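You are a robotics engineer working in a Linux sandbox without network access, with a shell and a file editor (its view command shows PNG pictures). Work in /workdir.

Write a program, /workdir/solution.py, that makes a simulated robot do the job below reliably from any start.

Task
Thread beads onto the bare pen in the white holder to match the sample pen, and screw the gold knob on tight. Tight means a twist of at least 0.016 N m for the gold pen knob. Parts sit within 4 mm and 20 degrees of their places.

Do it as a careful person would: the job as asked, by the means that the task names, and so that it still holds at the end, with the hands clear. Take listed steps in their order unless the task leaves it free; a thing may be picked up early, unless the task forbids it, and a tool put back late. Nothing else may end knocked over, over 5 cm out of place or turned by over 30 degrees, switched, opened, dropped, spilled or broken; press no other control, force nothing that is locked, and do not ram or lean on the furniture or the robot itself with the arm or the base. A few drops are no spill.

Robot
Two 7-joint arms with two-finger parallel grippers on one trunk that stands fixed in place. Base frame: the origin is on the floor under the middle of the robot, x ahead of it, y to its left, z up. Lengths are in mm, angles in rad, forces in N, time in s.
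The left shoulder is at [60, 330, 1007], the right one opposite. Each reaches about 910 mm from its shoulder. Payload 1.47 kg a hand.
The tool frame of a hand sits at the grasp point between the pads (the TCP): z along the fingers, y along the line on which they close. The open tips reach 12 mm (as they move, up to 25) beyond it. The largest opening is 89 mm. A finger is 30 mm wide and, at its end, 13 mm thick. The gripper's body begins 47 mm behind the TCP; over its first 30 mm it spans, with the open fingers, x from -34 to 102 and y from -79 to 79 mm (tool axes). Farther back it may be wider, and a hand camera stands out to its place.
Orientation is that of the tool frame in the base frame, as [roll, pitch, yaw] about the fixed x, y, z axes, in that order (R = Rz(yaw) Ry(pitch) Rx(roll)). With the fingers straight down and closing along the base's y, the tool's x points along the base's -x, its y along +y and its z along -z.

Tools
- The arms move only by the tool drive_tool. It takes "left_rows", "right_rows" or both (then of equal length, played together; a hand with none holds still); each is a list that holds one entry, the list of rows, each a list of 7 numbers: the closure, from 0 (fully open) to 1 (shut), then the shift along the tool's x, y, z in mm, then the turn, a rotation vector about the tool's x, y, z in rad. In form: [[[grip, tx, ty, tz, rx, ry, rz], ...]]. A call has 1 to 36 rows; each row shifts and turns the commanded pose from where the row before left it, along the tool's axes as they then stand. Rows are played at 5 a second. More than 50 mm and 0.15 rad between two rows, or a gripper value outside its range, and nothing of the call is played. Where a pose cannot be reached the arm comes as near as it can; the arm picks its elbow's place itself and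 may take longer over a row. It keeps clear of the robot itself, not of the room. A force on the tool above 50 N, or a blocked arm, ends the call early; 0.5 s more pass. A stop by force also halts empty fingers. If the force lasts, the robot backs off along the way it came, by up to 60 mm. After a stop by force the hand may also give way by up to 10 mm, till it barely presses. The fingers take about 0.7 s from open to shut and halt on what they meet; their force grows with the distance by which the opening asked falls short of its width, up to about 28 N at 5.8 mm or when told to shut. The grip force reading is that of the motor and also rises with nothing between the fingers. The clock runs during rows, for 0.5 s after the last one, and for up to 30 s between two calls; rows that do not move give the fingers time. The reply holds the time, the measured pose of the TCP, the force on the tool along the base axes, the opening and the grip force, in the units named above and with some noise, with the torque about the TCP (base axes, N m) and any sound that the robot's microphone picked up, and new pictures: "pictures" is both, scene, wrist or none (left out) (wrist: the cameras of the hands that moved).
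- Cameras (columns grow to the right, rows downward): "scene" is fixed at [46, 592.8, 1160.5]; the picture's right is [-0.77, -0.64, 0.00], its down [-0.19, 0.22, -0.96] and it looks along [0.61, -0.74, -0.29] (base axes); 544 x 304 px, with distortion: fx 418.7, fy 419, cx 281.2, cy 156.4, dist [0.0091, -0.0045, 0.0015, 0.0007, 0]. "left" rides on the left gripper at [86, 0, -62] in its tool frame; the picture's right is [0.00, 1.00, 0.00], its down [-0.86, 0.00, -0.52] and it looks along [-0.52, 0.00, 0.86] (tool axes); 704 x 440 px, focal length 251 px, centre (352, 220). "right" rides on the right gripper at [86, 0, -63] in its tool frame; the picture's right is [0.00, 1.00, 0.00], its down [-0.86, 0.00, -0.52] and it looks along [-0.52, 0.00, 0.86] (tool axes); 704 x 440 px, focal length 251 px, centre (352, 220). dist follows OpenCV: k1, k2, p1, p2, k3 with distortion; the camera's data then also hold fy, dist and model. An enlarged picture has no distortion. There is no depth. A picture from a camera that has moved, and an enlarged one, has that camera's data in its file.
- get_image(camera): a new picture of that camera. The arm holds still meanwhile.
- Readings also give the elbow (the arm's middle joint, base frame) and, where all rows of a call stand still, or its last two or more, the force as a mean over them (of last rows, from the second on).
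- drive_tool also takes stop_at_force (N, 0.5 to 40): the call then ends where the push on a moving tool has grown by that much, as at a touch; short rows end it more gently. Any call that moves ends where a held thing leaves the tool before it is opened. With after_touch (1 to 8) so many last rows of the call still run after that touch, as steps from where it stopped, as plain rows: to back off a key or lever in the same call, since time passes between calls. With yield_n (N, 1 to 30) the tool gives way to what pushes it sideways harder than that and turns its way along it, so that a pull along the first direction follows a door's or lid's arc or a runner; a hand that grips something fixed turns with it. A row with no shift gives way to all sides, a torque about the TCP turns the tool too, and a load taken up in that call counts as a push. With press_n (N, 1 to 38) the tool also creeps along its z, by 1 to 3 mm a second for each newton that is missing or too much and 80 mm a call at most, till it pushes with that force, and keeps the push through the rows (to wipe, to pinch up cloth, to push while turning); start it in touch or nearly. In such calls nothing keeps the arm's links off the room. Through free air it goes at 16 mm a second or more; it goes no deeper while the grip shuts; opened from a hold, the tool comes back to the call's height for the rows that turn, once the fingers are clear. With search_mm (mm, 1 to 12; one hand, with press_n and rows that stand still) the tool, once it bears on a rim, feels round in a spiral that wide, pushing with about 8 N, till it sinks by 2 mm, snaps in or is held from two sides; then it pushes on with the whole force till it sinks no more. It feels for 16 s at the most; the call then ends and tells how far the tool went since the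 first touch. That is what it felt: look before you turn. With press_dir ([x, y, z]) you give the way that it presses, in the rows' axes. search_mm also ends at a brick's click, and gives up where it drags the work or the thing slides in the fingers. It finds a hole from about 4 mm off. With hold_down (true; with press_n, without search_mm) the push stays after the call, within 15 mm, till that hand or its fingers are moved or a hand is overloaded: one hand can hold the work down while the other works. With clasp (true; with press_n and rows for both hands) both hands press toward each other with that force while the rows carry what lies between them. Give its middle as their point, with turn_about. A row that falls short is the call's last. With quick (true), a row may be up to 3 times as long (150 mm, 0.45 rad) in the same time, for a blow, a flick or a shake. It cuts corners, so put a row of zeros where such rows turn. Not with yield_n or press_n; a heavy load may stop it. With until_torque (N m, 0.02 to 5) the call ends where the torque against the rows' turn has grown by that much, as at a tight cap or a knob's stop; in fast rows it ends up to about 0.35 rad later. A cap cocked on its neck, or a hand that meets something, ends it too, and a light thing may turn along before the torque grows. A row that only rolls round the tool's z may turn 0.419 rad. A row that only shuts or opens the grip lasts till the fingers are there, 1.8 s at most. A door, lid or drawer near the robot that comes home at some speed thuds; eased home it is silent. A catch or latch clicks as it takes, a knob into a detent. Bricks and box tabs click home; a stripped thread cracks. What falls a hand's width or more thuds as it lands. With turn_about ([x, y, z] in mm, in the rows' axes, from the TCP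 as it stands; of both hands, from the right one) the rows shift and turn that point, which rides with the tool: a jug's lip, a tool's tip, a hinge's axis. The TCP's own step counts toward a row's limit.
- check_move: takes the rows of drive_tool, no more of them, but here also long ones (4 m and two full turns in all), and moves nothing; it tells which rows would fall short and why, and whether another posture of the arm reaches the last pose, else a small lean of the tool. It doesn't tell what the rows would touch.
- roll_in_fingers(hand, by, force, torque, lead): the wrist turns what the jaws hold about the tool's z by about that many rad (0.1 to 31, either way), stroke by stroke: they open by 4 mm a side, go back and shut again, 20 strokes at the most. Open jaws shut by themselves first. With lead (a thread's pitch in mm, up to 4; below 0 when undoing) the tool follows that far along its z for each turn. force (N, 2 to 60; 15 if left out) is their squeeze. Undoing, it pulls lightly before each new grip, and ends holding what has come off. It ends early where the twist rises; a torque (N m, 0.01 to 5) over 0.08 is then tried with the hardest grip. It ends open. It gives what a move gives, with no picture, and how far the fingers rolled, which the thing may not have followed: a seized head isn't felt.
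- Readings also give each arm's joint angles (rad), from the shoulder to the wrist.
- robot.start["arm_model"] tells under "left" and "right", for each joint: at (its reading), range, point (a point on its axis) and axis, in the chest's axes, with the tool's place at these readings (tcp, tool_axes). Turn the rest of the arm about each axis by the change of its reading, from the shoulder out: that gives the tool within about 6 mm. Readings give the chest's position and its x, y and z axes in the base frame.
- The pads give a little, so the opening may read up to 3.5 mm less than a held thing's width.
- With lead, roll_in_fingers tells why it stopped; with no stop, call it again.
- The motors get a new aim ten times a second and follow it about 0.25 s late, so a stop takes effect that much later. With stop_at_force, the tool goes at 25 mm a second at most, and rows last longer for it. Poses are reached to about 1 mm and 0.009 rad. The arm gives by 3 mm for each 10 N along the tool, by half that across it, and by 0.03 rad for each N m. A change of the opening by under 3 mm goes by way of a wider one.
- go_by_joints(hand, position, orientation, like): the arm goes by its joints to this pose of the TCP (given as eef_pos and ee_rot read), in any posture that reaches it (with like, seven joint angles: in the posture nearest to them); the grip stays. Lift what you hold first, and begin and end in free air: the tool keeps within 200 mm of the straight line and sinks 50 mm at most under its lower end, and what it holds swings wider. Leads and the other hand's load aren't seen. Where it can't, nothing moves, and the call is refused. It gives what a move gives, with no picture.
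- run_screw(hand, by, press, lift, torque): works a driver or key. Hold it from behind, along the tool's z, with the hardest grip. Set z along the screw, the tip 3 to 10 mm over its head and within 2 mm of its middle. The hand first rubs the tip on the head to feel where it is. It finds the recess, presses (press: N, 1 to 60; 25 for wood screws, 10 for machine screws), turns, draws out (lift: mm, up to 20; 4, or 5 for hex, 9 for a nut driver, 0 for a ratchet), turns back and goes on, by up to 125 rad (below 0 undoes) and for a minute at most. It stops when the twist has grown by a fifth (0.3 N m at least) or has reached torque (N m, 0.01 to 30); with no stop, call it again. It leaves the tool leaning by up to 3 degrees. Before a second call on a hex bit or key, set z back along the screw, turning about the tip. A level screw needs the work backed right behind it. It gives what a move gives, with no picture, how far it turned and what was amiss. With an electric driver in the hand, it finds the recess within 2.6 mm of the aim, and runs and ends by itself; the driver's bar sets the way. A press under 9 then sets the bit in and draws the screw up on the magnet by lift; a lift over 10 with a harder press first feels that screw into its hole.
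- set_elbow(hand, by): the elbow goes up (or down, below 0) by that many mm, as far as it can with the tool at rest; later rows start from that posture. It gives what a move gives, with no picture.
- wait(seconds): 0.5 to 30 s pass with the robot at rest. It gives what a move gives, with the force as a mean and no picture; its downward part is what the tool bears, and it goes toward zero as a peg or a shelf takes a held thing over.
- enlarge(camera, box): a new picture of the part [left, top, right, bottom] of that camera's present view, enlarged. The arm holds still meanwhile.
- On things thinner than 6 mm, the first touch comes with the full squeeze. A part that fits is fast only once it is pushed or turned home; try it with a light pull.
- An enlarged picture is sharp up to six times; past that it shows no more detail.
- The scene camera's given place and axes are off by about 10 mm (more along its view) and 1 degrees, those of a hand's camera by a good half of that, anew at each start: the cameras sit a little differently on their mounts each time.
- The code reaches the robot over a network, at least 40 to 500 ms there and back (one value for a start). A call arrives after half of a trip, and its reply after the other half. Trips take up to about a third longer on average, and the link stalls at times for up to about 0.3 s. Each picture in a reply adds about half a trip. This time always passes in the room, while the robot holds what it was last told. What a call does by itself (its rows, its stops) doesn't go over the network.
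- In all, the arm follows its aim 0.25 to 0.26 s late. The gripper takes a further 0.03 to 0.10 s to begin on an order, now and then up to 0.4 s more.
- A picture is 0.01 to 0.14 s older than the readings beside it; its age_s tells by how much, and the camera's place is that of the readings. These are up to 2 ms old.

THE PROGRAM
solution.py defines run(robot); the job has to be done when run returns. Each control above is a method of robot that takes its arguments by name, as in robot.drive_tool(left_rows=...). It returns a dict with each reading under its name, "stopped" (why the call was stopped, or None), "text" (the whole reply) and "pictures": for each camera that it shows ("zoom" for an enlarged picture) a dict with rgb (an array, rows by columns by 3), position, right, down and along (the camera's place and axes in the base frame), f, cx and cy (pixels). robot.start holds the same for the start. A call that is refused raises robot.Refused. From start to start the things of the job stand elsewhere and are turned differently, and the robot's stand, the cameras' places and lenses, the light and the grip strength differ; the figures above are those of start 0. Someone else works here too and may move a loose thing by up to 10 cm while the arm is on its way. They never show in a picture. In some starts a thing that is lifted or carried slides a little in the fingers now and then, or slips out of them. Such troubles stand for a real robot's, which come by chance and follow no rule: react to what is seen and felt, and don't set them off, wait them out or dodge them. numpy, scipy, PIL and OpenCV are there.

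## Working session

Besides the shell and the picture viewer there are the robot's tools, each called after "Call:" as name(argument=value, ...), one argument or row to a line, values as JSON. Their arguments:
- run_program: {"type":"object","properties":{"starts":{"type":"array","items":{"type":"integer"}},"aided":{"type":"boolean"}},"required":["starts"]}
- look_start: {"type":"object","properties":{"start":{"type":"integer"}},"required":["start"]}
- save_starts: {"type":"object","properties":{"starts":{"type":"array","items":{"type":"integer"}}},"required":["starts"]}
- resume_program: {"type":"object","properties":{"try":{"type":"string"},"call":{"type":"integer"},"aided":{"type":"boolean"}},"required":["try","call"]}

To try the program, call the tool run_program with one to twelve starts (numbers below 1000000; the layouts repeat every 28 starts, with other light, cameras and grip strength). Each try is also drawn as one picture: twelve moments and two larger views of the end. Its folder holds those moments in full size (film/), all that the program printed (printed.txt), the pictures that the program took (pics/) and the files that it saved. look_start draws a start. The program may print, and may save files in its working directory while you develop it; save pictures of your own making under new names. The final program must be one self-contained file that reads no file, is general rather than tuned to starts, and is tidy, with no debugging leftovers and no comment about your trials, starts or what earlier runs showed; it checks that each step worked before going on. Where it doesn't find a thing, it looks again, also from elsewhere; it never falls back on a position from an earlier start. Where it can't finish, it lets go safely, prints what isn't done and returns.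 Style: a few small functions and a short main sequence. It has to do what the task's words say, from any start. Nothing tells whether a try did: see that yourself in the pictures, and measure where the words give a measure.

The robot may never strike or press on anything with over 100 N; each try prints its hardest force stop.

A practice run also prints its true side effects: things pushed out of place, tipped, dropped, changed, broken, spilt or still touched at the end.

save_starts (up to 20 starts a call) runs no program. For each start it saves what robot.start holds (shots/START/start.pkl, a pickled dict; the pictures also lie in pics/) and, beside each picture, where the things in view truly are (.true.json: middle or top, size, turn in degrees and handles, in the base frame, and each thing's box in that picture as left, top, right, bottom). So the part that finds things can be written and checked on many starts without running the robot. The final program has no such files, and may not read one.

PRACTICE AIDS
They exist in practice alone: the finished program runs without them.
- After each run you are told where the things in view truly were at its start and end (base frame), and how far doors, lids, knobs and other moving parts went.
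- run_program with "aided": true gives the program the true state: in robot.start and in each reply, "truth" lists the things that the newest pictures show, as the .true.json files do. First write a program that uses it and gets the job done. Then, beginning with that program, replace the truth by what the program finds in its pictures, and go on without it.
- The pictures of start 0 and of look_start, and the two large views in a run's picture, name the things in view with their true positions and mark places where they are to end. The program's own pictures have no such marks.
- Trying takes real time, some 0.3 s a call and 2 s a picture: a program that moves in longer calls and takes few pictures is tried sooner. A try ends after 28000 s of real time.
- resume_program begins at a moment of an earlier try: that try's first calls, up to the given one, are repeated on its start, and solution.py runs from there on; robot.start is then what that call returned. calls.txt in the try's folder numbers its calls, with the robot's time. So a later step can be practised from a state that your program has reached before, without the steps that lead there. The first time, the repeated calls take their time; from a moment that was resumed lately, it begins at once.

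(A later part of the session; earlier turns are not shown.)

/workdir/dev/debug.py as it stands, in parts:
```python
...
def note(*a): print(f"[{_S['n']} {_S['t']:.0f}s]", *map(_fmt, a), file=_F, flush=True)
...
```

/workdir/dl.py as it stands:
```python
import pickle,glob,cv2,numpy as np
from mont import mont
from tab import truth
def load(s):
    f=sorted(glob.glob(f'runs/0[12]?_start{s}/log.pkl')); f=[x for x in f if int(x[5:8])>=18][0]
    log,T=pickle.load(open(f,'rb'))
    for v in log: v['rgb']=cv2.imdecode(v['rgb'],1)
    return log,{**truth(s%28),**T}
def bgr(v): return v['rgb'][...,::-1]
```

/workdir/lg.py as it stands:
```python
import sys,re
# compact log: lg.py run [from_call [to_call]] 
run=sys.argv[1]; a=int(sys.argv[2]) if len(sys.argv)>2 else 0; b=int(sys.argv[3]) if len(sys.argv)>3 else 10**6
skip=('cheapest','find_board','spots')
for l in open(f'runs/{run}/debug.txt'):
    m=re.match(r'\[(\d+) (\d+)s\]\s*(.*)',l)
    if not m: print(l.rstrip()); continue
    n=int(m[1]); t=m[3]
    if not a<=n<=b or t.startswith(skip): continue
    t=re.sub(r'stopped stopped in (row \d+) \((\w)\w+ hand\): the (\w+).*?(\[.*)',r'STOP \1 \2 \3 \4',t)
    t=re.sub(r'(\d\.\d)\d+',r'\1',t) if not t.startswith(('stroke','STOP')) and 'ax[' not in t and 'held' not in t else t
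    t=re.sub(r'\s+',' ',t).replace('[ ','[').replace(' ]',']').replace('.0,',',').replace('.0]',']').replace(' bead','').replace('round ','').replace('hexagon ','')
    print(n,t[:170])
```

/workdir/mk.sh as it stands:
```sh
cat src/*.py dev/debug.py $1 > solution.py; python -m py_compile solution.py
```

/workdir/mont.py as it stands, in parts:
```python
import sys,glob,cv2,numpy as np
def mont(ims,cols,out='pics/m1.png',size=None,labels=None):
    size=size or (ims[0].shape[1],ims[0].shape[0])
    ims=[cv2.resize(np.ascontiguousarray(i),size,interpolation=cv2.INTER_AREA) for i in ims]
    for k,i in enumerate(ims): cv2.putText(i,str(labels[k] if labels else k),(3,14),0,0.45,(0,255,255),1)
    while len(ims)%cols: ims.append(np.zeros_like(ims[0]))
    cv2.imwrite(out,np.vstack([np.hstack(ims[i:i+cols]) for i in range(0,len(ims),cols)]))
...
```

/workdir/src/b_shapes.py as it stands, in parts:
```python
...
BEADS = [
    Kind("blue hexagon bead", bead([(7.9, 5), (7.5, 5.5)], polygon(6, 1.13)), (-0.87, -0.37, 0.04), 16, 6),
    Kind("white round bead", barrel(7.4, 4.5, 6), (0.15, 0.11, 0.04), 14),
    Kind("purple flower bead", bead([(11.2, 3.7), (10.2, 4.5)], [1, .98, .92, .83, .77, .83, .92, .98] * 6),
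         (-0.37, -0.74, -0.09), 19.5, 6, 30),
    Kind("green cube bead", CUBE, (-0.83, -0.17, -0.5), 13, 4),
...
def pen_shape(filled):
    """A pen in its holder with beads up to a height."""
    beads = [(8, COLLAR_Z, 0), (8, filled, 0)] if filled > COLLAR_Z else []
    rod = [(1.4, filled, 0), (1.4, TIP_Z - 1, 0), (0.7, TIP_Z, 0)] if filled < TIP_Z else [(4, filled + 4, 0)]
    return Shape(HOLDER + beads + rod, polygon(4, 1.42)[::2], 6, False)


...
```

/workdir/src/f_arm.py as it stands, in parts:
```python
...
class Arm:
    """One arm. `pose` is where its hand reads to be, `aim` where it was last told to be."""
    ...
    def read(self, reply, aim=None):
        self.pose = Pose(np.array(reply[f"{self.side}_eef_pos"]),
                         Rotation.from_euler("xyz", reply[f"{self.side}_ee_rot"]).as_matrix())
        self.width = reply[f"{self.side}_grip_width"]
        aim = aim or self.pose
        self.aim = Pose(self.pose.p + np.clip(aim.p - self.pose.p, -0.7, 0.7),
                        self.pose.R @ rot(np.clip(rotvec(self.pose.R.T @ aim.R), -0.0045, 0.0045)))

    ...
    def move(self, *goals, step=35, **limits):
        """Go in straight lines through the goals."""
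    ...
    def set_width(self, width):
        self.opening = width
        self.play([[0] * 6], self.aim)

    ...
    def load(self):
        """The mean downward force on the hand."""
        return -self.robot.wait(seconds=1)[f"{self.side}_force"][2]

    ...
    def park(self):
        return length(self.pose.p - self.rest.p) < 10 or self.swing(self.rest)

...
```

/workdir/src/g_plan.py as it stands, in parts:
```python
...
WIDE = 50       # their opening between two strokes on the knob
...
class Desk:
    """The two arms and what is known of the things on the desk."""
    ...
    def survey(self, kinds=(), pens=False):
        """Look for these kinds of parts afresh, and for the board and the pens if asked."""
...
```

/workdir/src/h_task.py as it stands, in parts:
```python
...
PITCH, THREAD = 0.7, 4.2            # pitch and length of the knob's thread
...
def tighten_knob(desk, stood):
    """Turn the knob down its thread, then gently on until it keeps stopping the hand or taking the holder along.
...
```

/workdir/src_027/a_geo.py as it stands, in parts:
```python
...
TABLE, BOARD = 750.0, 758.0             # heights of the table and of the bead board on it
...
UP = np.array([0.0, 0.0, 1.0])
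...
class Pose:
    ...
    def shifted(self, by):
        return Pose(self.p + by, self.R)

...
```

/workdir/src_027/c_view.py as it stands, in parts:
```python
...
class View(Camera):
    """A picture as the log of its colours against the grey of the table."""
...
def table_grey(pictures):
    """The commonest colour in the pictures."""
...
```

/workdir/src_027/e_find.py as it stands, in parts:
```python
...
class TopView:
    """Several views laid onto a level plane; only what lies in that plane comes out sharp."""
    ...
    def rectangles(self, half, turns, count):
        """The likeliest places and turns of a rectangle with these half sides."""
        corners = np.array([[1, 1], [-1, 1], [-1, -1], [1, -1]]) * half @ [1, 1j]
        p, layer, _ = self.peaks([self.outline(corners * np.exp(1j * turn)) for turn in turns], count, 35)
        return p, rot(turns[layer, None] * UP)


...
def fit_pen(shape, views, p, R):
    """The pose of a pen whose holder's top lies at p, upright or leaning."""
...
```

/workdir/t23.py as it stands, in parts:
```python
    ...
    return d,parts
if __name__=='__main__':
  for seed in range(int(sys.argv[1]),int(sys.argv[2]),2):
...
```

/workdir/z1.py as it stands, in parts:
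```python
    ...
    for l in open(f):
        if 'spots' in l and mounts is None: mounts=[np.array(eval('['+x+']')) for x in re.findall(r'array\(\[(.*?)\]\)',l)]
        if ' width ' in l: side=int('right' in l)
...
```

```bash
cd /workdir && for r in runs/032_*; do echo == $r; grep -E "stroke turned" $r/debug.txt | tail -9 | sed -E 's/\[([0-9]+) [0-9]+s\] stroke turned/\1/' | awk '{printf "%s t%s a%s g%s k%s %s f%s s%s | ", $1,$2,$4,$6,$8,substr($10,1,1),$12,$14} END {print ""}'; done; python lg.py 032_start83 400 540 | grep -v posture | head -120
```

```text
== runs/032_start105
534 t1.39 a0.01 g5.60 k0.12 T f0 s3.09 | 541 t1.39 a0.01 g4.21 k0.13 T f0 s3.10 | 548 t1.39 a-0.03 g2.79 k0.10 T f0 s3.94 | 555 t1.39 a0.01 g1.40 k0.11 T f0 s3.85 | 562 t1.39 a-0.00 g0.00 k0.10 T f0 s4.22 | 569 t0.70 a-0.00 g-0.70 k0.10 T f0 s4.62 | 575 t0.52 a0.01 g-1.21 k0.11 F f1 s4.79 | 582 t0.17 a0.03 g-1.35 k0.14 F f2 s6.43 | 589 t0.06 a-0.01 g-1.42 k0.13 F f3 s6.75 | 
== runs/032_start62
375 t2.27 a0.01 g11.30 k0.07 T f0 s15.91 | 382 t2.27 a0.00 g9.03 k0.08 T f0 s17.23 | 389 t2.27 a0.02 g6.78 k0.09 T f0 s18.64 | 396 t2.27 a0.01 g4.52 k0.10 T f0 s19.41 | 403 t2.27 a0.01 g2.26 k0.11 T f0 s21.51 | 410 t2.26 a0.03 g0.03 k0.14 T f0 s22.86 | 417 t0.70 a0.00 g-0.67 k0.14 T f0 s23.76 | 424 t0.13 a0.01 g-0.79 k0.14 F f1 s24.43 | 431 t0.04 a0.01 g-0.82 k0.16 F f2 s24.58 | 
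== runs/032_start63
358 t4.19 a-0.00 g11.09 k0.03 T f0 s1.21 | 365 t4.19 a0.01 g6.91 k0.04 T f0 s1.38 | 372 t4.19 a0.01 g2.73 k0.05 T f0 s1.31 | 379 t2.73 a0.01 g0.01 k0.06 T f0 s1.54 | 386 t0.70 a-0.03 g-0.72 k0.03 T f0 s0.51 | 393 t0.55 a0.01 g-1.26 k0.04 F f1 s0.26 | 400 t0.17 a0.04 g-1.39 k0.08 F f2 s1.23 | 407 t0.18 a-0.01 g-1.58 k0.07 F f3 s2.00 | 414 t0.18 a0.01 g-1.75 k0.08 F f4 s2.21 | 
== runs/032_start68
400 t4.02 a-0.00 g12.11 k-0.01 T f0 s2.40 | 407 t4.01 a-0.01 g8.09 k-0.01 T f0 s2.48 | 414 t4.02 a-0.00 g4.07 k-0.02 T f0 s2.65 | 421 t4.02 a0.01 g0.06 k-0.01 T f0 s3.37 | 428 t0.70 a0.00 g-0.64 k-0.01 T f0 s3.41 | 435 t0.61 a0.01 g-1.24 k-0.00 F f1 s2.94 | 442 t0.15 a0.01 g-1.37 k0.01 F f2 s3.99 | 449 t0.12 a-0.02 g-1.51 k-0.01 F f3 s3.07 | 456 t0.18 a0.03 g-1.66 k0.02 F f4 s4.03 | 
== runs/032_start69
400 t4.19 a-0.00 g6.87 k0.01 T f0 s3.52 | 407 t4.19 a-0.01 g2.67 k0.00 T f0 s3.73 | 414 t2.67 a0.00 g0.01 k0.00 T f0 s3.47 | 421 t0.69 a0.00 g-0.69 k0.01 T f0 s3.04 | 428 t0.70 a0.01 g-1.37 k0.02 T f0 s2.75 | 435 t0.21 a-0.00 g-1.59 k0.01 F f1 s3.16 | 442 t0.12 a-0.00 g-1.71 k0.01 F f2 s3.15 | 449 t0.13 a0.02 g-1.83 k0.03 F f3 s3.96 | 456 t0.14 a0.01 g-1.96 k0.04 F f4 s4.72 | 
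== runs/032_start71
576 t4.19 a0.02 g19.48 k0.03 T f0 s2.68 | 583 t4.19 a0.01 g15.30 k0.04 T f0 s2.28 | 590 t4.19 a-0.01 g11.10 k0.04 T f0 s1.88 | 597 t4.19 a0.01 g6.92 k0.05 T f0 s2.03 | 604 t4.19 a-0.00 g2.74 k0.05 T f0 s1.77 | 611 t2.74 a-0.01 g-0.01 k0.04 T f0 s1.77 | 618 t0.70 a0.01 g-0.70 k0.05 T f0 s2.16 | 625 t0.64 a0.04 g-1.31 k0.09 F f1 s1.51 | 632 t0.09 a0.03 g-1.36 k0.12 F f2 s2.27 | 
== runs/032_start79
399 t4.01 a0.00 g16.12 k0.02 T f0 s2.77 | 406 t4.01 a-0.00 g12.11 k0.02 T f0 s2.82 | 413 t4.01 a0.01 g8.10 k0.03 T f0 s2.55 | 420 t4.01 a-0.01 g4.07 k0.02 T f0 s2.40 | 427 t4.01 a0.01 g0.07 k0.03 T f0 s2.17 | 434 t0.70 a0.00 g-0.63 k0.03 T f0 s2.87 | 441 t0.70 a0.02 g-1.30 k0.06 T f0 s2.49 | 448 t0.58 a0.05 g-1.84 k0.11 F f1 s1.13 | 455 t0.04 a0.01 g-1.86 k0.12 F f2 s1.22 | 
== runs/032_start80
487 t2.27 a-0.02 g8.96 k-0.01 T f0 s1.41 | 494 t2.27 a0.02 g6.72 k0.01 T f0 s1.48 | 501 t2.27 a0.03 g4.47 k0.03 T f0 s1.61 | 508 t2.27 a0.01 g2.21 k0.04 T f0 s1.86 | 515 t2.22 a-0.02 g-0.02 k0.02 T f0 s1.95 | 521 t0.70 a0.01 g-0.72 k0.03 T f0 s1.79 | 528 t0.70 a0.02 g-1.39 k0.05 T f0 s2.62 | 535 t0.07 a-0.02 g-1.48 k0.04 F f1 s2.37 | 542 t0.01 a-0.00 g-1.49 k0.04 F f2 s2.62 | 
== runs/032_start81
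367 t4.19 a-0.01 g19.45 k0.02 T f0 s1.21 | 374 t4.19 a-0.01 g15.25 k0.01 T f0 s0.98 | 381 t4.19 a0.00 g11.06 k0.02 T f0 s1.49 | 388 t4.19 a-0.00 g6.87 k0.01 T f0 s2.72 | 395 t4.19 a-0.00 g2.68 k0.01 T f0 s3.05 | 402 t2.68 a0.03 g0.02 k0.04 T f0 s2.24 | 409 t0.70 a0.00 g-0.67 k0.04 T f0 s3.52 | 416 t0.70 a-0.00 g-1.37 k0.04 F f1 s3.35 | 423 t0.02 a-0.01 g-1.40 k0.03 F f2 s3.11 | 
== runs/032_start82
409 t0.30 a-0.01 g-2.65 k-0.00 T f0 s3.58 | 416 t0.36 a0.02 g-2.99 k0.02 F f1 s4.07 | 423 t0.30 a-0.00 g-3.29 k0.01 T f0 s2.44 | 430 t0.40 a0.02 g-3.67 k0.03 F f1 s1.10 | 437 t0.30 a-0.01 g-3.97 k0.03 T f0 s0.82 | 444 t0.70 a0.18 g-4.49 k0.21 T f0 s2.81 | 450 t0.09 a0.02 g-4.55 k0.23 F f1 s2.96 | 457 t0.09 a-0.04 g-4.68 k0.20 F f2 s3.03 | 464 t0.11 a0.03 g-4.75 k0.23 F f3 s3.24 | 
== runs/032_start83
461 t0.39 a0.03 g-2.92 k-0.14 F f1 s36.01 | 468 t0.30 a0.03 g-3.19 k-0.11 T f0 s46.60 | 475 t0.43 a-0.02 g-3.64 k-0.13 F f1 s45.62 | 482 t0.30 a0.11 g-3.83 k-0.02 T f0 s59.96 | 489 t0.12 a0.01 g-3.94 k-0.01 F f1 s59.73 | 495 t0.11 a-0.01 g-4.05 k-0.02 F f2 s59.61 | 502 t0.12 a0.01 g-4.16 k-0.01 F f3 s59.72 | 508 t0.11 a-0.01 g-4.27 k-0.02 F f4 s59.49 | 565 t0.00 a0.03 g-4.27 k-0.07 F f0 s3.33 | 
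== runs/032_start93

404 track 4.8 227.6
404 track -> [495.13 -284.02 752.5] ax[0.01 -0.11 0.99] 
406 width right 11 -> 15.4 11.5 [0.1 0.5 0.5] at [496.6 -306. 946.6]
406 stroke turned 4.01 along -0.02 to_go 7.90 askew -0.20 free True firm 0 shift 24.92
411 track 5.9 215.4
411 track -> [495.47 -283.77 751.82] ax[0.01 -0.11 0.99] 
413 width right 11 -> 15.6 11.5 [0.1 0.6 0.6] at [496.8 -306.3 945.9]
413 stroke turned 4.02 along 0.03 to_go 3.92 askew -0.17 free True firm 0 shift 24.72
418 track 5.8 200.4
418 track -> [495.81 -283.85 751.72] ax[0.01 -0.11 0.99] 
419 width right 11 -> 15.5 11.6 [-0.7 -0.2 -0.2] at [496.9 -305.7 946.2]
419 stroke turned 3.91 along -0.01 to_go -0.01 askew -0.18 free True firm 0 shift 24.84
424 track 6.3 202.9
424 track -> [496.03 -284.44 751.15] ax[0.01 -0.11 0.99] 
426 width right 11 -> 15.6 10.6 [0.2 -0.7 0.] at [497.3 -306.4 946.2]
426 stroke turned 0.70 along 0.01 to_go -0.70 askew -0.17 free True firm 0 shift 25.47
431 track 6.3 202.6
431 track -> [496.01 -284.6 751.08] ax[0.01 -0.11 0.99] 
433 width right 11 -> 15.6 11.2 [-0.4 -0.7 0.6] at [497.1 -305.6 945.9]
433 stroke turned 0.70 along -0.00 to_go -1.40 askew -0.17 free True firm 0 shift 25.62
434 STOP row 22 r torque [-0.1 -0.6 0.] [0.02 -0.03 -0.01]
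438 track 6.5 201.7
438 track -> [496.32 -284.76 751.05] ax[0. -0.11 0.99] 
440 width right 11 -> 15.5 12.1 [0.8 0.9 1.2] at [497.4 -305.5 945.5]
440 stroke turned 0.58 along -0.00 to_go -1.98 askew -0.17 free False firm 1 shift 25.83
441 STOP row 13 r torque [-0.6 0.1 0.5] [-0.01 0. 0.02]
445 track 6.4 213.5
445 track -> [496.47 -284.42 751.08] ax[0. -0.11 0.99] 
447 width right 11 -> 15.5 11.5 [0.9 -0.1 -0.4] at [497.2 -306.1 945.2]
447 stroke turned 0.29 along 0.00 to_go -2.27 askew -0.17 free False firm 2 shift 25.52
452 track 2.5 229.0
452 track -> [498.13 -294.12 751.33] ax[0.04 -0.11 0.99] 
454 width right 11 -> 15.6 11.5 [-0.2 1.8 0.] at [506.7 -316.1 944.5]
454 stroke turned 0.29 along -0.01 to_go -2.57 askew -0.17 free True firm 0 shift 35.36
455 STOP row 16 r torque [0. 0.5 -0.6] [-0.03 -0.02 -0.01]
459 track 5.8 202.1
459 track -> [498.75 -294.66 751.29] ax[0.04 -0.11 0.99] 
461 width right 11 -> 15.8 11.9 [-0.8 -0.6 0.1] at [507.8 -316.9 945.6]
461 stroke turned 0.39 along 0.03 to_go -2.92 askew -0.14 free False firm 1 shift 36.01
466 track 2.9 161.1
466 track -> [499.51 -305.29 750.27] ax[0.02 -0.05 1.] 
468 width right 11 -> 15.7 11.2 [1. 0.1 0.7] at [503.3 -315.7 945.5]
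468 stroke turned 0.30 along 0.03 to_go -3.19 askew -0.11 free True firm 0 shift 46.60
469 STOP row 17 r torque [1.1 -1.2 0.5] [-0.04 -0.02 -0.01]
473 track 3.0 142.1
473 track -> [497.89 -304.53 750.37] ax[0.03 -0.06 1.] 
475 width right 11 -> 15.7 11.7 [-0.7 -0.1 -0.2] at [503.3 -316.3 945.4]
475 stroke turned 0.43 along -0.02 to_go -3.64 askew -0.13 free False firm 1 shift 45.62
480 track 3.6 204.2
480 track -> [501.03 -318.58 750.02] ax[-0. 0.02 1.] 
482 width right 11 -> 15.6 11.2 [-1.4 0.1 0.7] at [500.5 -313.9 946.3]
482 stroke turned 0.30 along 0.11 to_go -3.83 askew -0.02 free True firm 0 shift 59.96
483 STOP row 6 r torque [-0.7 0.8 0.2] [0. -0.01 -0.02]
487 track 4.4 191.7
487 track -> [501.24 -318.31 750.02] ax[-0.01 0.02 1.] 
489 width right 11 -> 15.8 11.3 [-0.6 -0.4 0.1] at [500.2 -314. 946.4]
489 stroke turned 0.12 along 0.01 to_go -3.94 askew -0.01 free False firm 1 shift 59.73
490 STOP row 6 r torque [0.7 -0.6 0.9] [0.04 -0.03 0.]
494 track 4.4 195.8
494 track -> [501.29 -318.18 750.02] ax[-0.01 0.02 1.] 
495 width right 11 -> 15.8 10.7 [0.1 -0.3 -0.3] at [500.7 -314. 945.6]
495 stroke turned 0.11 along -0.01 to_go -4.05 askew -0.02 free False firm 2 shift 59.61
496 STOP row 6 r torque [0.2 -0.5 0.4] [-0.01 -0.01 -0.04]
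500 track 4.0 193.3
500 track -> [501.29 -318.29 750.03] ax[-0.01 0.02 1.] 
502 width right 11 -> 15.6 11.0 [-0.2 -0.1 0.1] at [500.4 -314.2 944.8]
502 stroke turned 0.12 along 0.01 to_go -4.16 askew -0.01 free False firm 3 shift 59.72
503 STOP row 6 r torque [-0.8 0. -0.5] [0. 0. -0.03]
507 track 4.4 197.5
507 track -> [501.46 -318.03 750.02] ax[-0.01 0.02 1.] 
508 width right 11 -> 15.5 10.7 [-0.2 -0.4 0.] at [500.4 -313.2 945.6]
508 stroke turned 0.11 along -0.01 to_go -4.27 askew -0.02 free False firm 4 shift 59.49
511 width right 10 -> 15.6 13.7 [0.5 0.2 -0.4] at [500.2 -312.9 946.]
514 STOP row 6 r force [0.5 -0.5 -3.] [0. -0.01 -0.01]
518 track 2.5 154.2
518 track -> [494.7 -263.99 750.18] ax[-0.05 0.01 1.] 
520 width right 11 -> 10.9 0.1 [-0.1 -1. 0.2] at [485.7 -264.4 945.9]
521 SURVEY {'pens': True}
```

```bash
cd /workdir && ls runs/032_start82 runs/032_start82/pics | head -20; cat runs/032_start82/printed.txt | head; grep -E "stroke turned|strokes|stopped" runs/032_start82/debug.txt | tail -32 | cut -c1-170; tail -3 runs/032_start82/calls.txt | cut -c1-200
```

```text
runs/032_start82:
calls.txt
debug.txt
film
film.png
log.pkl
pics
printed.txt
solution.py

runs/032_start82/pics:
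000_left.json
000_left.png
000_right.json
000_right.png
000_scene.json
000_scene.png
008_zoom.json
008_zoom.png
012_zoom.json
[296 466s] strokes 9.32 right 4.01 0.00
[306 483s] stroke turned 0.00 along 0.00 to_go 36.20 askew 0.00 free True firm 0 shift 2.20
[313 497s] stroke turned 4.01 along -0.02 to_go 32.17 askew -0.01 free True firm 0 shift 1.61
[320 509s] stroke turned 4.02 along 0.01 to_go 28.16 askew -0.01 free True firm 0 shift 1.51
[326 521s] stroke turned 4.02 along -0.00 to_go 24.14 askew -0.01 free True firm 0 shift 1.59
[333 533s] stroke turned 4.01 along 0.00 to_go 20.13 askew -0.01 free True firm 0 shift 1.65
[340 546s] stroke turned 4.02 along 0.00 to_go 16.11 askew -0.01 free True firm 0 shift 1.32
[347 560s] stroke turned 4.01 along -0.03 to_go 12.07 askew -0.03 free True firm 0 shift 2.45
[354 574s] stroke turned 4.02 along -0.01 to_go 8.05 askew -0.04 free True firm 0 shift 2.54
[361 588s] stroke turned 4.02 along -0.01 to_go 4.02 askew -0.05 free True firm 0 shift 3.68
[368 601s] stroke turned 4.01 along -0.00 to_go 0.00 askew -0.05 free True firm 0 shift 3.81
[374 614s] stroke turned 0.70 along 0.01 to_go -0.70 askew -0.04 free True firm 0 shift 3.92
[381 628s] stroke turned 0.70 along 0.01 to_go -1.39 askew -0.04 free True firm 0 shift 3.53
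[382 632s]    stopped stopped in row 13 (right hand): the torque grew by the amount asked; t [-0.1  0.6  0.5] [0.02 0.   0.01]
[388 638s] stroke turned 0.34 along 0.01 to_go -1.71 askew -0.02 free False firm 1 shift 3.26
[395 651s] stroke turned 0.30 along 0.02 to_go -1.99 askew -0.01 free True firm 0 shift 4.52
[396 656s]    stopped stopped in row 15 (right hand): the torque grew by the amount asked; t [-0.2  0.9 -0.3] [-0.06  0.03  0.01]
[402 662s] stroke turned 0.36 along 0.01 to_go -2.34 askew 0.00 free False firm 1 shift 4.48
[409 674s] stroke turned 0.30 along -0.01 to_go -2.65 askew -0.00 free True firm 0 shift 3.58
[410 679s]    stopped stopped in row 15 (right hand): the torque grew by the amount asked; t [0.1 0.3 0.8] [ 0.05 -0.02 -0.01]
[416 686s] stroke turned 0.36 along 0.02 to_go -2.99 askew 0.02 free False firm 1 shift 4.07
[423 699s] stroke turned 0.30 along -0.00 to_go -3.29 askew 0.01 free True firm 0 shift 2.44
[424 704s]    stopped stopped in row 16 (right hand): the torque grew by the amount asked; t [-0.7 -0.4 -0.3] [ 0.    0.01 -0.02]
[430 710s] stroke turned 0.40 along 0.02 to_go -3.67 askew 0.03 free False firm 1 shift 1.10
[437 722s] stroke turned 0.30 along -0.01 to_go -3.97 askew 0.03 free True firm 0 shift 0.82
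[444 737s] stroke turned 0.70 along 0.18 to_go -4.49 askew 0.21 free True firm 0 shift 2.81
[445 739s]    stopped stopped in row 5 (right hand): the torque grew by the amount asked; th [ 1.6 -0.6 -0.5] [-0.01 -0.04 -0.01]
[450 744s] stroke turned 0.09 along 0.02 to_go -4.55 askew 0.23 free False firm 1 shift 2.96
[451 746s]    stopped stopped in row 6 (right hand): the torque grew by the amount asked; th [-0.3 -1.  -0.4] [0.02 0.03 0.01]
[457 752s] stroke turned 0.09 along -0.04 to_go -4.68 askew 0.20 free False firm 2 shift 3.03
[458 755s]    stopped stopped in row 6 (right hand): the torque grew by the amount asked; th [-1.  -0.2  0.6] [-0.03 -0.03  0.02]
[464 761s] stroke turned 0.11 along 0.03 to_go -4.75 askew 0.23 free False firm 3 shift 3.24
467 764.6 s drive_tool
468 767.0 s go_by_joints
469 768.3 s wait
```

```bash
cd /workdir && grep -n "text" runs/032_start71/debug.txt runs/032_start80/debug.txt runs/032_start93/debug.txt | cut -c1-200
```

```text
runs/032_start71/debug.txt:35:[86 159s]    text ['heard: thud']
runs/032_start71/debug.txt:120:[251 415s]    text ['heard: thud']
runs/032_start71/debug.txt:136:[308 509s]    text ['heard: thud']
runs/032_start80/debug.txt:72:[147 268s]    text ['heard: thud']
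runs/032_start80/debug.txt:125:[264 460s]    text ['heard: thud']
runs/032_start93/debug.txt:73:[152 231s]    text ['heard: thud']
```

```bash
cd /workdir && cat > dev/seat.py <<'EOF'

THREAD = 1.5 * PITCH / (2 * np.pi)
_mv = Arm.move
def _move(s, *goals, **k):
    if 'until_torque' not in k: return _mv(s, *goals, **k)
    a = [np.array(s.robot.wait(seconds=t)[s.side + '_moment']) for t in (1, 1, 1)]
    ok = _mv(s, *goals, **k)
    b = [np.array(s.robot.wait(seconds=t)[s.side + '_moment']) for t in (1, 1, 1)]
    note('  moments', np.array(a)[:, 2], np.array(b)[:, 2])
    return ok
Arm.move = _move
def _run(robot):
    a = robot.get_image(camera='left'); b = robot.get_image(camera='right')
    r = robot.wait(seconds=3); print(r['text'][:900])
    robot.start = {**r, 'pictures': {**a['pictures'], **b['pictures']}}
    desk = Desk(robot); desk.threaded = BEADS[:7]
    for arm in desk.arms:
        if arm.width < 80: arm.set_width(WIDE); arm.move(arm.aim.shifted(50 * UP))
    desk.survey(pens=True)
    try: tighten_knob(desk, desk.pen)
    except GiveUp as e: print(e)
    for arm in desk.arms: arm.park()
EOF
sh mk.sh dev/seat.py; sed -n 360,372p runs/032_start82/calls.txt
```

```text
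360 587.0 s drive_tool
361 588.4 s drive_tool
362 592.3 s drive_tool
363 593.6 s drive_tool
364 593.9 s enlarge
365 597.6 s drive_tool
366 597.8 s enlarge
367 599.8 s drive_tool
368 601.0 s drive_tool
369 607.7 s drive_tool
370 609.8 s drive_tool
371 610.0 s enlarge
372 611.2 s drive_tool
```

Call:
resume_program(
  try="032_start82",
  call=368,
  aided=true,
)

```text
start 82: the program ran to its end; ended at 806 s after 134 calls; force stops 0; side effects: none; picture: runs/033_start82/film.png
truly, at the start (base frame, mm): bare pen stand middle [513.0, -164.0, 844.0], turned 95.0 degrees; blue hexagon bead middle [669.0, -123.0, 763.0], turned -9.0 degrees; white round bead middle [697.0, -20.0, 764.0], turned 166.0 degrees; purple flower bead middle [520.0, 166.0, 754.0], turned 6.0 degrees; green cube bead middle [624.0, 146.0, 756.0], turned 56.0 degrees; red barrel bead middle [593.0, 6.0, 764.0], turned -169.0 degrees; yellow star bead middle [611.0, -69.0, 762.0], turned -89.0 degrees; pink round bead middle [572.0, 185.0, 757.0], turned 100.0 degrees; gold pen knob middle [599.0, -154.0, 766.0], turned -94.0 degrees; finished sample pen middle [651.0, -210.0, 849.0], turned -93.0 degrees; cream bead board middle [606.0, -77.0, 754.0], turned -93.0 degrees; black round bead middle [553.0, 28.0, 765.0], turned -70.0 degrees; orange cube bead middle [611.0, -25.0, 764.0], turned 22.0 degrees
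truly, at the end (base frame, mm): bare pen stand middle [512.0, -165.0, 844.0], turned 89.0 degrees; blue hexagon bead middle [512.0, -166.0, 847.0], turned -11.0 degrees; white round bead middle [512.0, -166.0, 859.0], turned 146.0 degrees; purple flower bead middle [511.0, -165.0, 869.0], turned 5.0 degrees; green cube bead middle [511.0, -165.0, 880.0], turned 29.0 degrees; red barrel bead middle [511.0, -165.0, 893.0], turned -167.0 degrees; yellow star bead middle [510.0, -165.0, 904.0], turned -93.0 degrees; pink round bead middle [511.0, -165.0, 915.0], turned 61.0 degrees; gold pen knob middle [512.0, -165.0, 932.0], turned -55.0 degrees
truly, parts that move: top left drawer slides from 0 (shut) to 360 (open) mm: 0 at the start, 0 to 0 on the way, 0 at the end; middle left drawer slides from 0 (shut) to 360 (open) mm: 0 at the start, 0 to 0 on the way, 0 at the end
time_s: 590.6
left_eef_pos: [380.3, 479.5, 1080.0]
left_ee_rot: [-3.14, -0.173, -0.002]
left_force: [-0.4, -0.5, 0.2]
left_mean force: [-0.02, -0.03, 0.08]
left_moment: [0.0, -0.01, -0.01]
left_grip_width: 27.5
left_gripper_force: 0.0
left_joint angles: [-1.084, -0.628, 0.431, 2.253, 0.368, 1.347, -0.775]
left_elbow: [18.7, 200.9, 1268.6]
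right_eef_pos: [511.9, -165.3, 951.3]
right_ee_rot: [-3.138, -0.005, 2.347]
right_force: [0.6, 1.4, -1.2]
right_mean force: [0.32, 0.98, -0.14]
right_moment: [0.0, -0.04, 0.0]
right_grip_width: 15.2
right_gripper_force: 8.8
right_joint angles: [0.145, 0.058, 0.208, 2.021, -0.009, 1.07, -1.991]
right_elbow: [124.3, -307.7, 1293.3]
chest position: [-0.0, -0.1, 1007.0]
chest axes: [[1.0, 0.0, 0.0], [0.0, 1.0, 0.0], [0.0, 0.0, 1.0]]
```

```bash
cd /workdir && grep -E "stroke turned|moments|stopped|track knob|width" runs/033_start82/debug.txt | cut -c1-190; python - <<'EOF'
import pickle
L=pickle.load(open('runs/033_start82/log.pkl','rb'))
print(L[-1][3])
EOF
```

```text
[49 666s]   track knob [ 513.  -165.3  932.3] err [-0.  -1.3 -0.7] tilt 0.10 0 yaw 92.00 err 0.64 kyaw 34.00
[51 670s]    width right 11 -> 15.70 8.30 [0.  0.4 1. ] at [ 513.1 -165.5  951.3]
[51 670s] stroke turned 0.00 along -0.01 to_go -0.01 askew -0.01 free True firm 0 shift 0.59
[58 686s]   moments [-0.01  0.01  0.01] [0.05 0.03 0.  ]
[62 689s]   track knob [ 512.4 -165.1  932.3] err [-0.6 -0.1 -0.7] tilt 0.22 0 yaw 93.00 err -0.24 kyaw -3.00
[64 692s]    width right 11 -> 15.40 9.00 [-0.1  0.3  0.5] at [ 512.2 -164.4  950.7]
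[64 692s] stroke turned 0.70 along -0.00 to_go -0.71 askew -0.01 free True firm 0 shift 1.30
[71 710s]   moments [ 0.01 -0.02 -0.03] [ 0.01 -0.02  0.  ]
[75 713s]   track knob [ 513.3 -166.2  932.2] err [-0.7 -1.2  0.2] tilt 0.15 0 yaw 91.00 err 0.17 kyaw -43.00
[77 717s]    width right 11 -> 15.60 8.80 [1.  0.3 0.2] at [ 513.5 -166.4  951.2]
[77 717s] stroke turned 0.70 along 0.03 to_go -1.38 askew 0.02 free True firm 0 shift 1.30
[81 730s]    stopped stopped in row 23 (right hand): the torque grew by the amount asked; t [-0.7 -1.4  1. ] [ 0.    0.03 -0.04]
[84 736s]   moments [-0.02  0.02  0.03] [ 0.01 -0.01  0.  ]
[88 738s]   track knob [ 511.5 -165.5  932.2] err [-0.5 -0.5  0.2] tilt 0.21 0 yaw 88.00 err 1.06 kyaw -55.00
[90 742s]    width right 11 -> 15.60 8.30 [ 0.7  0.  -0.4] at [ 511.4 -164.4  950.7]
[90 742s] stroke turned 0.59 along 0.04 to_go -1.93 askew 0.05 free False firm 1 shift 2.06
[94 750s]    stopped stopped in row 6 (right hand): the torque grew by the amount asked; th [-0.1  0.6  0.6] [0.01 0.04 0.01]
[97 755s]   moments [ 0.01 -0.01  0.  ] [0.01 0.03 0.01]
[101 758s]   track knob [ 511.7 -165.7  932.2] err [-0.3 -0.7  0.2] tilt 0.18 0 yaw 88.00 err 1.32 kyaw -55.00
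[103 761s]    width right 11 -> 15.90 7.90 [ 0.4  0.  -0.3] at [ 511.6 -164.7  950.3]
[103 761s] stroke turned 0.10 along -0.00 to_go -2.03 askew 0.05 free False firm 2 shift 1.89
[107 769s]    stopped stopped in row 6 (right hand): the torque grew by the amount asked; th [ 0.4  0.2 -0.2] [ 0.06 -0.02  0.02]
[110 774s]   moments [0.   0.02 0.  ] [ 0.04  0.   -0.02]
[114 777s]   track knob [ 511.8 -165.6  932.2] err [-0.2 -0.6  0.2] tilt 0.22 0 yaw 88.00 err 0.78 kyaw -55.00
[116 780s]    width right 11 -> 15.80 8.20 [0.1 0.5 0.2] at [ 511.7 -165.5  950.3]
[116 780s] stroke turned 0.12 along 0.01 to_go -2.14 askew 0.06 free False firm 3 shift 2.01
[120 788s]    stopped stopped in row 5 (right hand): the torque grew by the amount asked; th [-0.2  0.5  0.5] [ 0.    0.01 -0.02]
[123 793s]   moments [0.01 0.01 0.01] [ 0.05  0.   -0.02]
[127 796s]   track knob [ 511.3 -165.7  932.2] err [-0.7 -0.7  0.2] tilt 0.22 0 yaw 89.00 err -0.06 kyaw -55.00
[129 799s]    width right 11 -> 15.60 8.10 [1.  0.8 0. ] at [ 512.2 -165.4  952.2]
[129 799s] stroke turned 0.08 along -0.00 to_go -2.23 askew 0.06 free False firm 4 shift 2.50
{'name': 'bare pen stand', 'centre': [512.0, -165.0, 844.0], 'size': [70.0, 70.0, 172.0], 'yaw': 89.0, 'tilt': 0, 'foot_top_z': [758.0, 930.0]}
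```

```bash
cd /workdir && python lg.py 032_start83 518 600 | grep -v posture | head -40; grep -E "spots|find_pens" runs/032_start83/debug.txt | cut -c1-420; ls runs/032_start83/pics | grep png | tail -22 | tr '\n' ' '; cat ev.py
```

```text
518 track 2.5 154.2
518 track -> [494.7 -263.99 750.18] ax[-0.05 0.01 1.] 
520 width right 11 -> 10.9 0.1 [-0.1 -1. 0.2] at [485.7 -264.4 945.9]
521 SURVEY {'pens': True}
556 find_pens -> [493.4 -260.26 759.96] ax[0.01 -0.18 0.98] [607.78 -205.42 758.07] ax[-0. -0.01 1.] 
556 strokes 9.29 right 4.19 0.00
563 track 2.0 174.0
563 track -> [493.02 -262.44 757.28] ax[-0. -0.15 0.99] 
565 width right 11 -> 15.8 11.1 [-0.7 -0.1 0.6] at [493.3 -291.7 950.5]
565 stroke turned 0.00 along 0.03 to_go -4.27 askew -0.07 free False firm 0 shift 3.33
570 track 1.4 114.1
570 track -> None 
570 SURVEY {'pens': True}
[34 55s]   find_pens -> [ 489.33 -259.54  758.02] ax[ 0.   -0.2   0.98] [ 607.36 -205.7   758.17] ax[-0.   -0.01  1.  ] 
[34 55s]   spots {'blu': [503.0, -32.0, 764.0], 'whi': [640.0, -141.0, 765.0], 'pur': [599.0, 200.0, 753.0], 'gre': [599.0, 139.0, 755.0], 'red': [486.0, -100.0, 764.0], 'yel': [634.0, -28.0, 763.0], 'pin': [560.0, 133.0, 756.0], 'bla': [485.0, 21.0, 764.0], 'ora': [548.0, -27.0, 763.0], 'gol': [556.0, -65.0, 767.0]} [array([-0.49,  3.32, -9.06, -1.19, -0.74,  2.15]), array([ 0.34, -3.16, 10.06,  0.81,  1.81, -2.51])
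[255 409s]   spots {'yel': [619.0, 64.0, 761.0], 'pin': [560.0, 133.0, 756.0], 'bla': [485.0, 21.0, 764.0], 'ora': [548.0, -27.0, 763.0], 'gol': [556.0, -65.0, 767.0]} [array([-0.49,  3.32, -9.06, -1.19, -0.74,  2.15]), array([ 0.34, -3.16, 10.06,  0.81,  1.81, -2.51])]
[556 896s]   find_pens -> [ 493.4  -260.26  759.96] ax[ 0.01 -0.18  0.98] [ 607.78 -205.42  758.07] ax[-0.   -0.01  1.  ] 
[556 896s]   spots {'bla': [485.0, 21.0, 764.0], 'ora': [548.0, -27.0, 763.0], 'gol': [556.0, -65.0, 767.0]} [array([-0.49,  3.32, -9.06, -1.19, -0.74,  2.15]), array([ 0.34, -3.16, 10.06,  0.81,  1.81, -2.51])]
[605 983s]   find_pens -> [ 730.05 -164.99  749.89] ax[0.3  0.08 0.95] [ 607.29 -205.31  758.13] ax[-0.   -0.01  1.  ] 
[605 983s]   spots {'bla': [485.0, 21.0, 764.0], 'ora': [548.0, -27.0, 763.0], 'gol': [556.0, -65.0, 767.0]} [array([-0.49,  3.32, -9.06, -1.19, -0.74,  2.15]), array([ 0.34, -3.16, 10.06,  0.81,  1.81, -2.51])]
[647 1054s]   find_pens -> [ 730.63 -165.03  750.46] ax[0.42 0.14 0.9 ] [ 607.07 -205.79  757.93] ax[-0.   -0.01  1.  ] 
[647 1054s]   spots {'bla': [485.0, 21.0, 764.0], 'ora': [548.0, -27.0, 763.0], 'gol': [556.0, -65.0, 767.0]} [array([-0.49,  3.32, -9.06, -1.19, -0.74,  2.15]), array([ 0.34, -3.16, 10.06,  0.81,  1.81, -2.51])]
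[689 1127s]   find_pens -> [ 733.96 -169.77  744.18] ax[0.37 0.25 0.89] [ 607.2  -205.62  757.94] ax[-0.   -0.01  1.  ] 
[689 1127s]   spots {'bla': [485.0, 21.0, 764.0], 'ora': [548.0, -27.0, 763.0], 'gol': [556.0, -65.0, 767.0]} [array([-0.49,  3.32, -9.06, -1.19, -0.74,  2.15]), array([ 0.34, -3.16, 10.06,  0.81,  1.81, -2.51])]
671_zoom.png 674_zoom.png 677_zoom.png 680_zoom.png 683_zoom.png 688_zoom.png 691_zoom.png 695_zoom.png 698_zoom.png 701_zoom.png 706_zoom.png 708_zoom.png 714_zoom.png 717_zoom.png 720_zoom.png 723_zoom.png 727_zoom.png 732_zoom.png 735_zoom.png 738_zoom.png 741_zoom.png 744_zoom.png import os; os.environ['OMP_NUM_THREADS']='1'; os.environ['OPENBLAS_NUM_THREADS']='1'
import glob,time,sys
from dl import *
NOTES=[]
def note(*a): NOTES.append(a)
for f in sorted(glob.glob('src/*.py')): exec(compile(open(f).read(),f,'exec'))
np.set_printoptions(precision=2,suppress=True,linewidth=170); cv2.setNumThreads(1)
def cal(s,log,fresh=False):
    f=f'cache/cal6_{s}.pkl'; os.makedirs('cache',exist_ok=True)
    if fresh or not os.path.exists(f):
        pickle.dump({side:calibrate([v for v in log if v['tag']=='survey' and v['side']==side]) for side in('left','right')},open(f,'wb'))
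    return pickle.load(open(f,'rb'))
def draw(im,shape,view,pose,k=1,off=(0,0),col=(0,255,0)):
    sight=pose.R.T@(view.eye-pose.p)
    front,back=(sight@side.T>(side*shape.ends[:,0]).sum(1) for side in shape.sides)
    px=view.pixels(pose.p+shape.ends[(front!=back)|(front&shape.crease)]@pose.R.T)
    for q in ((px.mean(1)-off+.5)*k-.5): cv2.circle(im,tuple(np.int32(q*16).tolist()),10,col,-1,cv2.LINE_AA,4)
def crop(v,view,shape,pose,half=14,size=190):
    c=view.pixels(pose.p); h=half*view.f/((pose.p-view.eye)@view.axes[:,2]); k=size/(2*h); off=c-h
    im=cv2.warpAffine(np.ascontiguousarray(bgr(v)),np.array([[k,0,(-off[0]+.5)*k-.5],[0,k,(-off[1]+.5)*k-.5]]),(size,size),flags=cv2.INTER_CUBIC)
    im=np.uint8(255*(im/255)**.7); draw(im,shape,view,pose,k,off); return im
S=(0,2,6,10,15,24,33,47,49,55,53,39,41,45,50)
tn=lambda n: n+' bead' if n!='gold knob' else 'gold pen knob'
def views(s,log,tag='survey'):
    C=cal(s,log); cast={k:table_grey([v for v in log if v['tag']=='survey' and v['side']==k]) for k in C}
    return lambda tag:[View(v,C[v['side']],cast[v['side']]) for v in log if v['tag']==tag]
tn=lambda k: k.name if k is not KNOB else 'gold pen knob'
```

```bash
cd /workdir && cat > t26.py <<'EOF'
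from ev import *
import json,re
def pic(run,n):
    j=json.load(open(f'runs/{run}/pics/{n:03d}_zoom.json')); 
    return j,cv2.imread(f'runs/{run}/pics/{n:03d}_zoom.png')[...,::-1]
def runviews(run,a,b):
    txt=[l for l in open(f'runs/{run}/debug.txt') if 'spots' in l][0]
    M=[np.array(eval('['+m+']')) for m in re.findall(r'array\(\[(.*?)\]',txt)]
    ns=sorted(int(f.split('/')[-1][:3]) for f in glob.glob(f'runs/{run}/pics/*_zoom.png'))
    def P(n):
        j,rgb=pic(run,n); return dict(j,rgb=np.ascontiguousarray(rgb))
    first=[P(n) for n in ns[:10]]; G=[table_grey(first[:5]),table_grey(first[5:])]
    ns=[n for n in ns if a<=n<=b]; assert len(ns)==10,ns
    return [View(P(n),M[i//5],G[i//5]) for i,n in enumerate(ns)]
if __name__=='__main__':
    print(pic('032_start83',8)[0])
    vs=runviews('032_start83',571,605)
    top=TopView(vs,BOARD+20); p,R=top.rectangles((35,35),np.radians(np.arange(0,90,5)),8)
    p=np.r_[[[493,-265,779]],p]; R=np.r_[[R[0]],R]
    for q,r in zip(p,R):
        for sh in (pen_shape(163.5),):
            pose,v=fit_pen(sh,vs,q,r); print(q,pose.p,pose.axis,v)
    cv2.imwrite('pics/m1.png',np.uint8(np.clip(np.exp(top.light)[...,::-1]*110,0,255)).repeat(2,0).repeat(2,1))
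EOF
python t26.py
```

```text
Traceback (most recent call last):
  File "/workdir/t26.py", line 16, in <module>
    print(pic('032_start83',8)[0])
          ~~~^^^^^^^^^^^^^^^^^
  File "/workdir/t26.py", line 4, in pic
    j=json.load(open(f'runs/{run}/pics/{n:03d}_zoom.json'));
                ~~~~^^^^^^^^^^^^^^^^^^^^^^^^^^^^^^^^^^^^^^
FileNotFoundError: [Errno 2] No such file or directory: 'runs/032_start83/pics/008_zoom.json'
```

```bash
cd /workdir && ls runs/032_start83/pics | grep png | tr '\n' ' '; echo; grep enlarge runs/032_start83/calls.txt | awk '{printf "%s ",$1}'; cat runs/032_start83/pics/744_zoom.json
```

```text
000_left.png 000_right.png 000_scene.png 006_zoom.png 010_zoom.png 013_zoom.png 017_zoom.png 020_zoom.png 027_zoom.png 031_zoom.png 034_zoom.png 038_zoom.png 041_zoom.png 046_zoom.png 052_zoom.png 058_zoom.png 068_zoom.png 071_zoom.png 073_zoom.png 084_zoom.png 090_zoom.png 096_zoom.png 104_zoom.png 110_zoom.png 120_zoom.png 122_zoom.png 124_zoom.png 134_zoom.png 140_zoom.png 146_zoom.png 155_zoom.png 157_zoom.png 159_zoom.png 169_zoom.png 175_zoom.png 180_zoom.png 189_zoom.png 191_zoom.png 193_zoom.png 203_zoom.png 209_zoom.png 215_zoom.png 223_zoom.png 225_zoom.png 228_zoom.png 237_zoom.png 243_zoom.png 248_zoom.png 254_zoom.png 260_zoom.png 263_zoom.png 266_zoom.png 270_zoom.png 273_zoom.png 278_zoom.png 282_zoom.png 285_zoom.png 288_zoom.png 291_zoom.png 295_zoom.png 301_zoom.png 310_zoom.png 312_zoom.png 314_zoom.png 324_zoom.png 329_zoom.png 335_zoom.png 343_zoom.png 345_zoom.png 347_zoom.png 357_zoom.png 362_zoom.png 367_zoom.png 376_zoom.png 378_zoom.png 380_zoom.png 395_zoom.png 397_zoom.png 402_zoom.png 404_zoom.png 410_zoom.png 412_zoom.png 417_zoom.png 419_zoom.png 424_zoom.png 427_zoom.png 432_zoom.png 434_zoom.png 439_zoom.png 441_zoom.png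 447_zoom.png 449_zoom.png 454_zoom.png 456_zoom.png 461_zoom.png 463_zoom.png 468_zoom.png 470_zoom.png 475_zoom.png 477_zoom.png 482_zoom.png 484_zoom.png 490_zoom.png 492_zoom.png 497_zoom.png 499_zoom.png 504_zoom.png 506_zoom.png 512_zoom.png 514_zoom.png 519_zoom.png 521_zoom.png 526_zoom.png 528_zoom.png 534_zoom.png 536_zoom.png 541_zoom.png 543_zoom.png 547_zoom.png 549_zoom.png 554_zoom.png 556_zoom.png 565_zoom.png 568_zoom.png 577_zoom.png 580_zoom.png 583_zoom.png 586_zoom.png 589_zoom.png 594_zoom.png 597_zoom.png 601_zoom.png 604_zoom.png 607_zoom.png 612_zoom.png 614_zoom.png 619_zoom.png 621_zoom.png 628_zoom.png 631_zoom.png 634_zoom.png 637_zoom.png 640_zoom.png 645_zoom.png 648_zoom.png 651_zoom.png 654_zoom.png 657_zoom.png 663_zoom.png 665_zoom.png 671_zoom.png 674_zoom.png 677_zoom.png 680_zoom.png 683_zoom.png 688_zoom.png 691_zoom.png 695_zoom.png 698_zoom.png 701_zoom.png 706_zoom.png 708_zoom.png 714_zoom.png 717_zoom.png 720_zoom.png 723_zoom.png 727_zoom.png 732_zoom.png 735_zoom.png 738_zoom.png 741_zoom.png 744_zoom.png 
5 8 11 14 17 22 25 28 31 34 38 43 48 56 58 60 69 74 79 86 91 99 101 103 112 117 122 130 132 134 143 148 153 161 163 165 174 179 184 192 194 196 205 210 215 220 226 229 232 235 238 243 246 249 252 255 259 264 273 275 277 286 291 296 304 306 308 317 322 327 335 337 339 353 355 360 362 367 369 374 376 381 383 388 390 395 397 402 404 409 411 416 418 422 424 429 431 436 438 443 445 450 452 457 459 464 466 471 473 478 480 485 487 492 494 498 500 505 507 516 518 527 530 533 536 539 544 547 550 553 556 561 563 568 570 576 579 582 585 588 593 596 599 602 605 610 612 618 621 624 627 630 635 638 641 644 647 652 654 660 663 666 669 672 677 680 683 686 689 {"position": [485.1, -40.8, 1155.2], "right": [0.4224, -0.9064, 0.0026], "down":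 [-0.8805, -0.4111, -0.2363], "along": [0.2153, 0.0975, -0.9717], "f": 350.8, "cx": 352.0, "cy": 307.3, "age_s": 0.052}
```

```bash
cd /workdir && python - <<'EOF'
s=open('t26.py').read()
s=s.replace("    ns=[n for n in ns if a<=n<=b]; assert","    cs=[int(l.split()[0]) for l in open(f'runs/{run}/calls.txt') if 'enlarge' in l]; assert len(cs)==len(ns)\n    ns=[n for n,c in zip(ns,cs) if a<=c<=b]; assert").replace("    print(pic('032_start83',8)[0])\n","")
open('t26.py','w').write(s)
EOF
python t26.py
```

```text
[ 493. -265.  779.] [ 493.93 -273.26  755.59] [0.17 0.13 0.98] 66.86604065175115
[ 606.5 -207.   778. ] [ 606.95 -204.5   759.16] [ 0.   -0.02  1.  ] 196.95937207467318
[ 498.5 -220.5  778. ] [ 498.25 -215.4   754.57] [-0.   -0.07  1.  ] 67.14429588538796
[ 497. -291.  778.] [ 497.33 -288.38  754.82] [ 0.   -0.11  0.99] 97.00453194165127
[ 791.  -115.5  778. ] [ 799.94 -115.62  745.46] [-0.1   0.11  0.99] 103.14999671245239
[606.5  64.5 778. ] [609.48  60.43 742.78] [-0.11  0.23  0.97] 94.7846304940693
[771.5 -55.5 778. ] [777.56 -63.74 758.23] [-0.23  0.31  0.92] 94.48802063657358
[ 611.  -136.5  778. ] [ 611.81 -130.    765.55] [-0.12 -0.25  0.96] 64.08166499190796
[ 729.5 -160.5  778. ] [ 729.56 -164.54  751.24] [0.28 0.02 0.96] 77.71819303445572
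```

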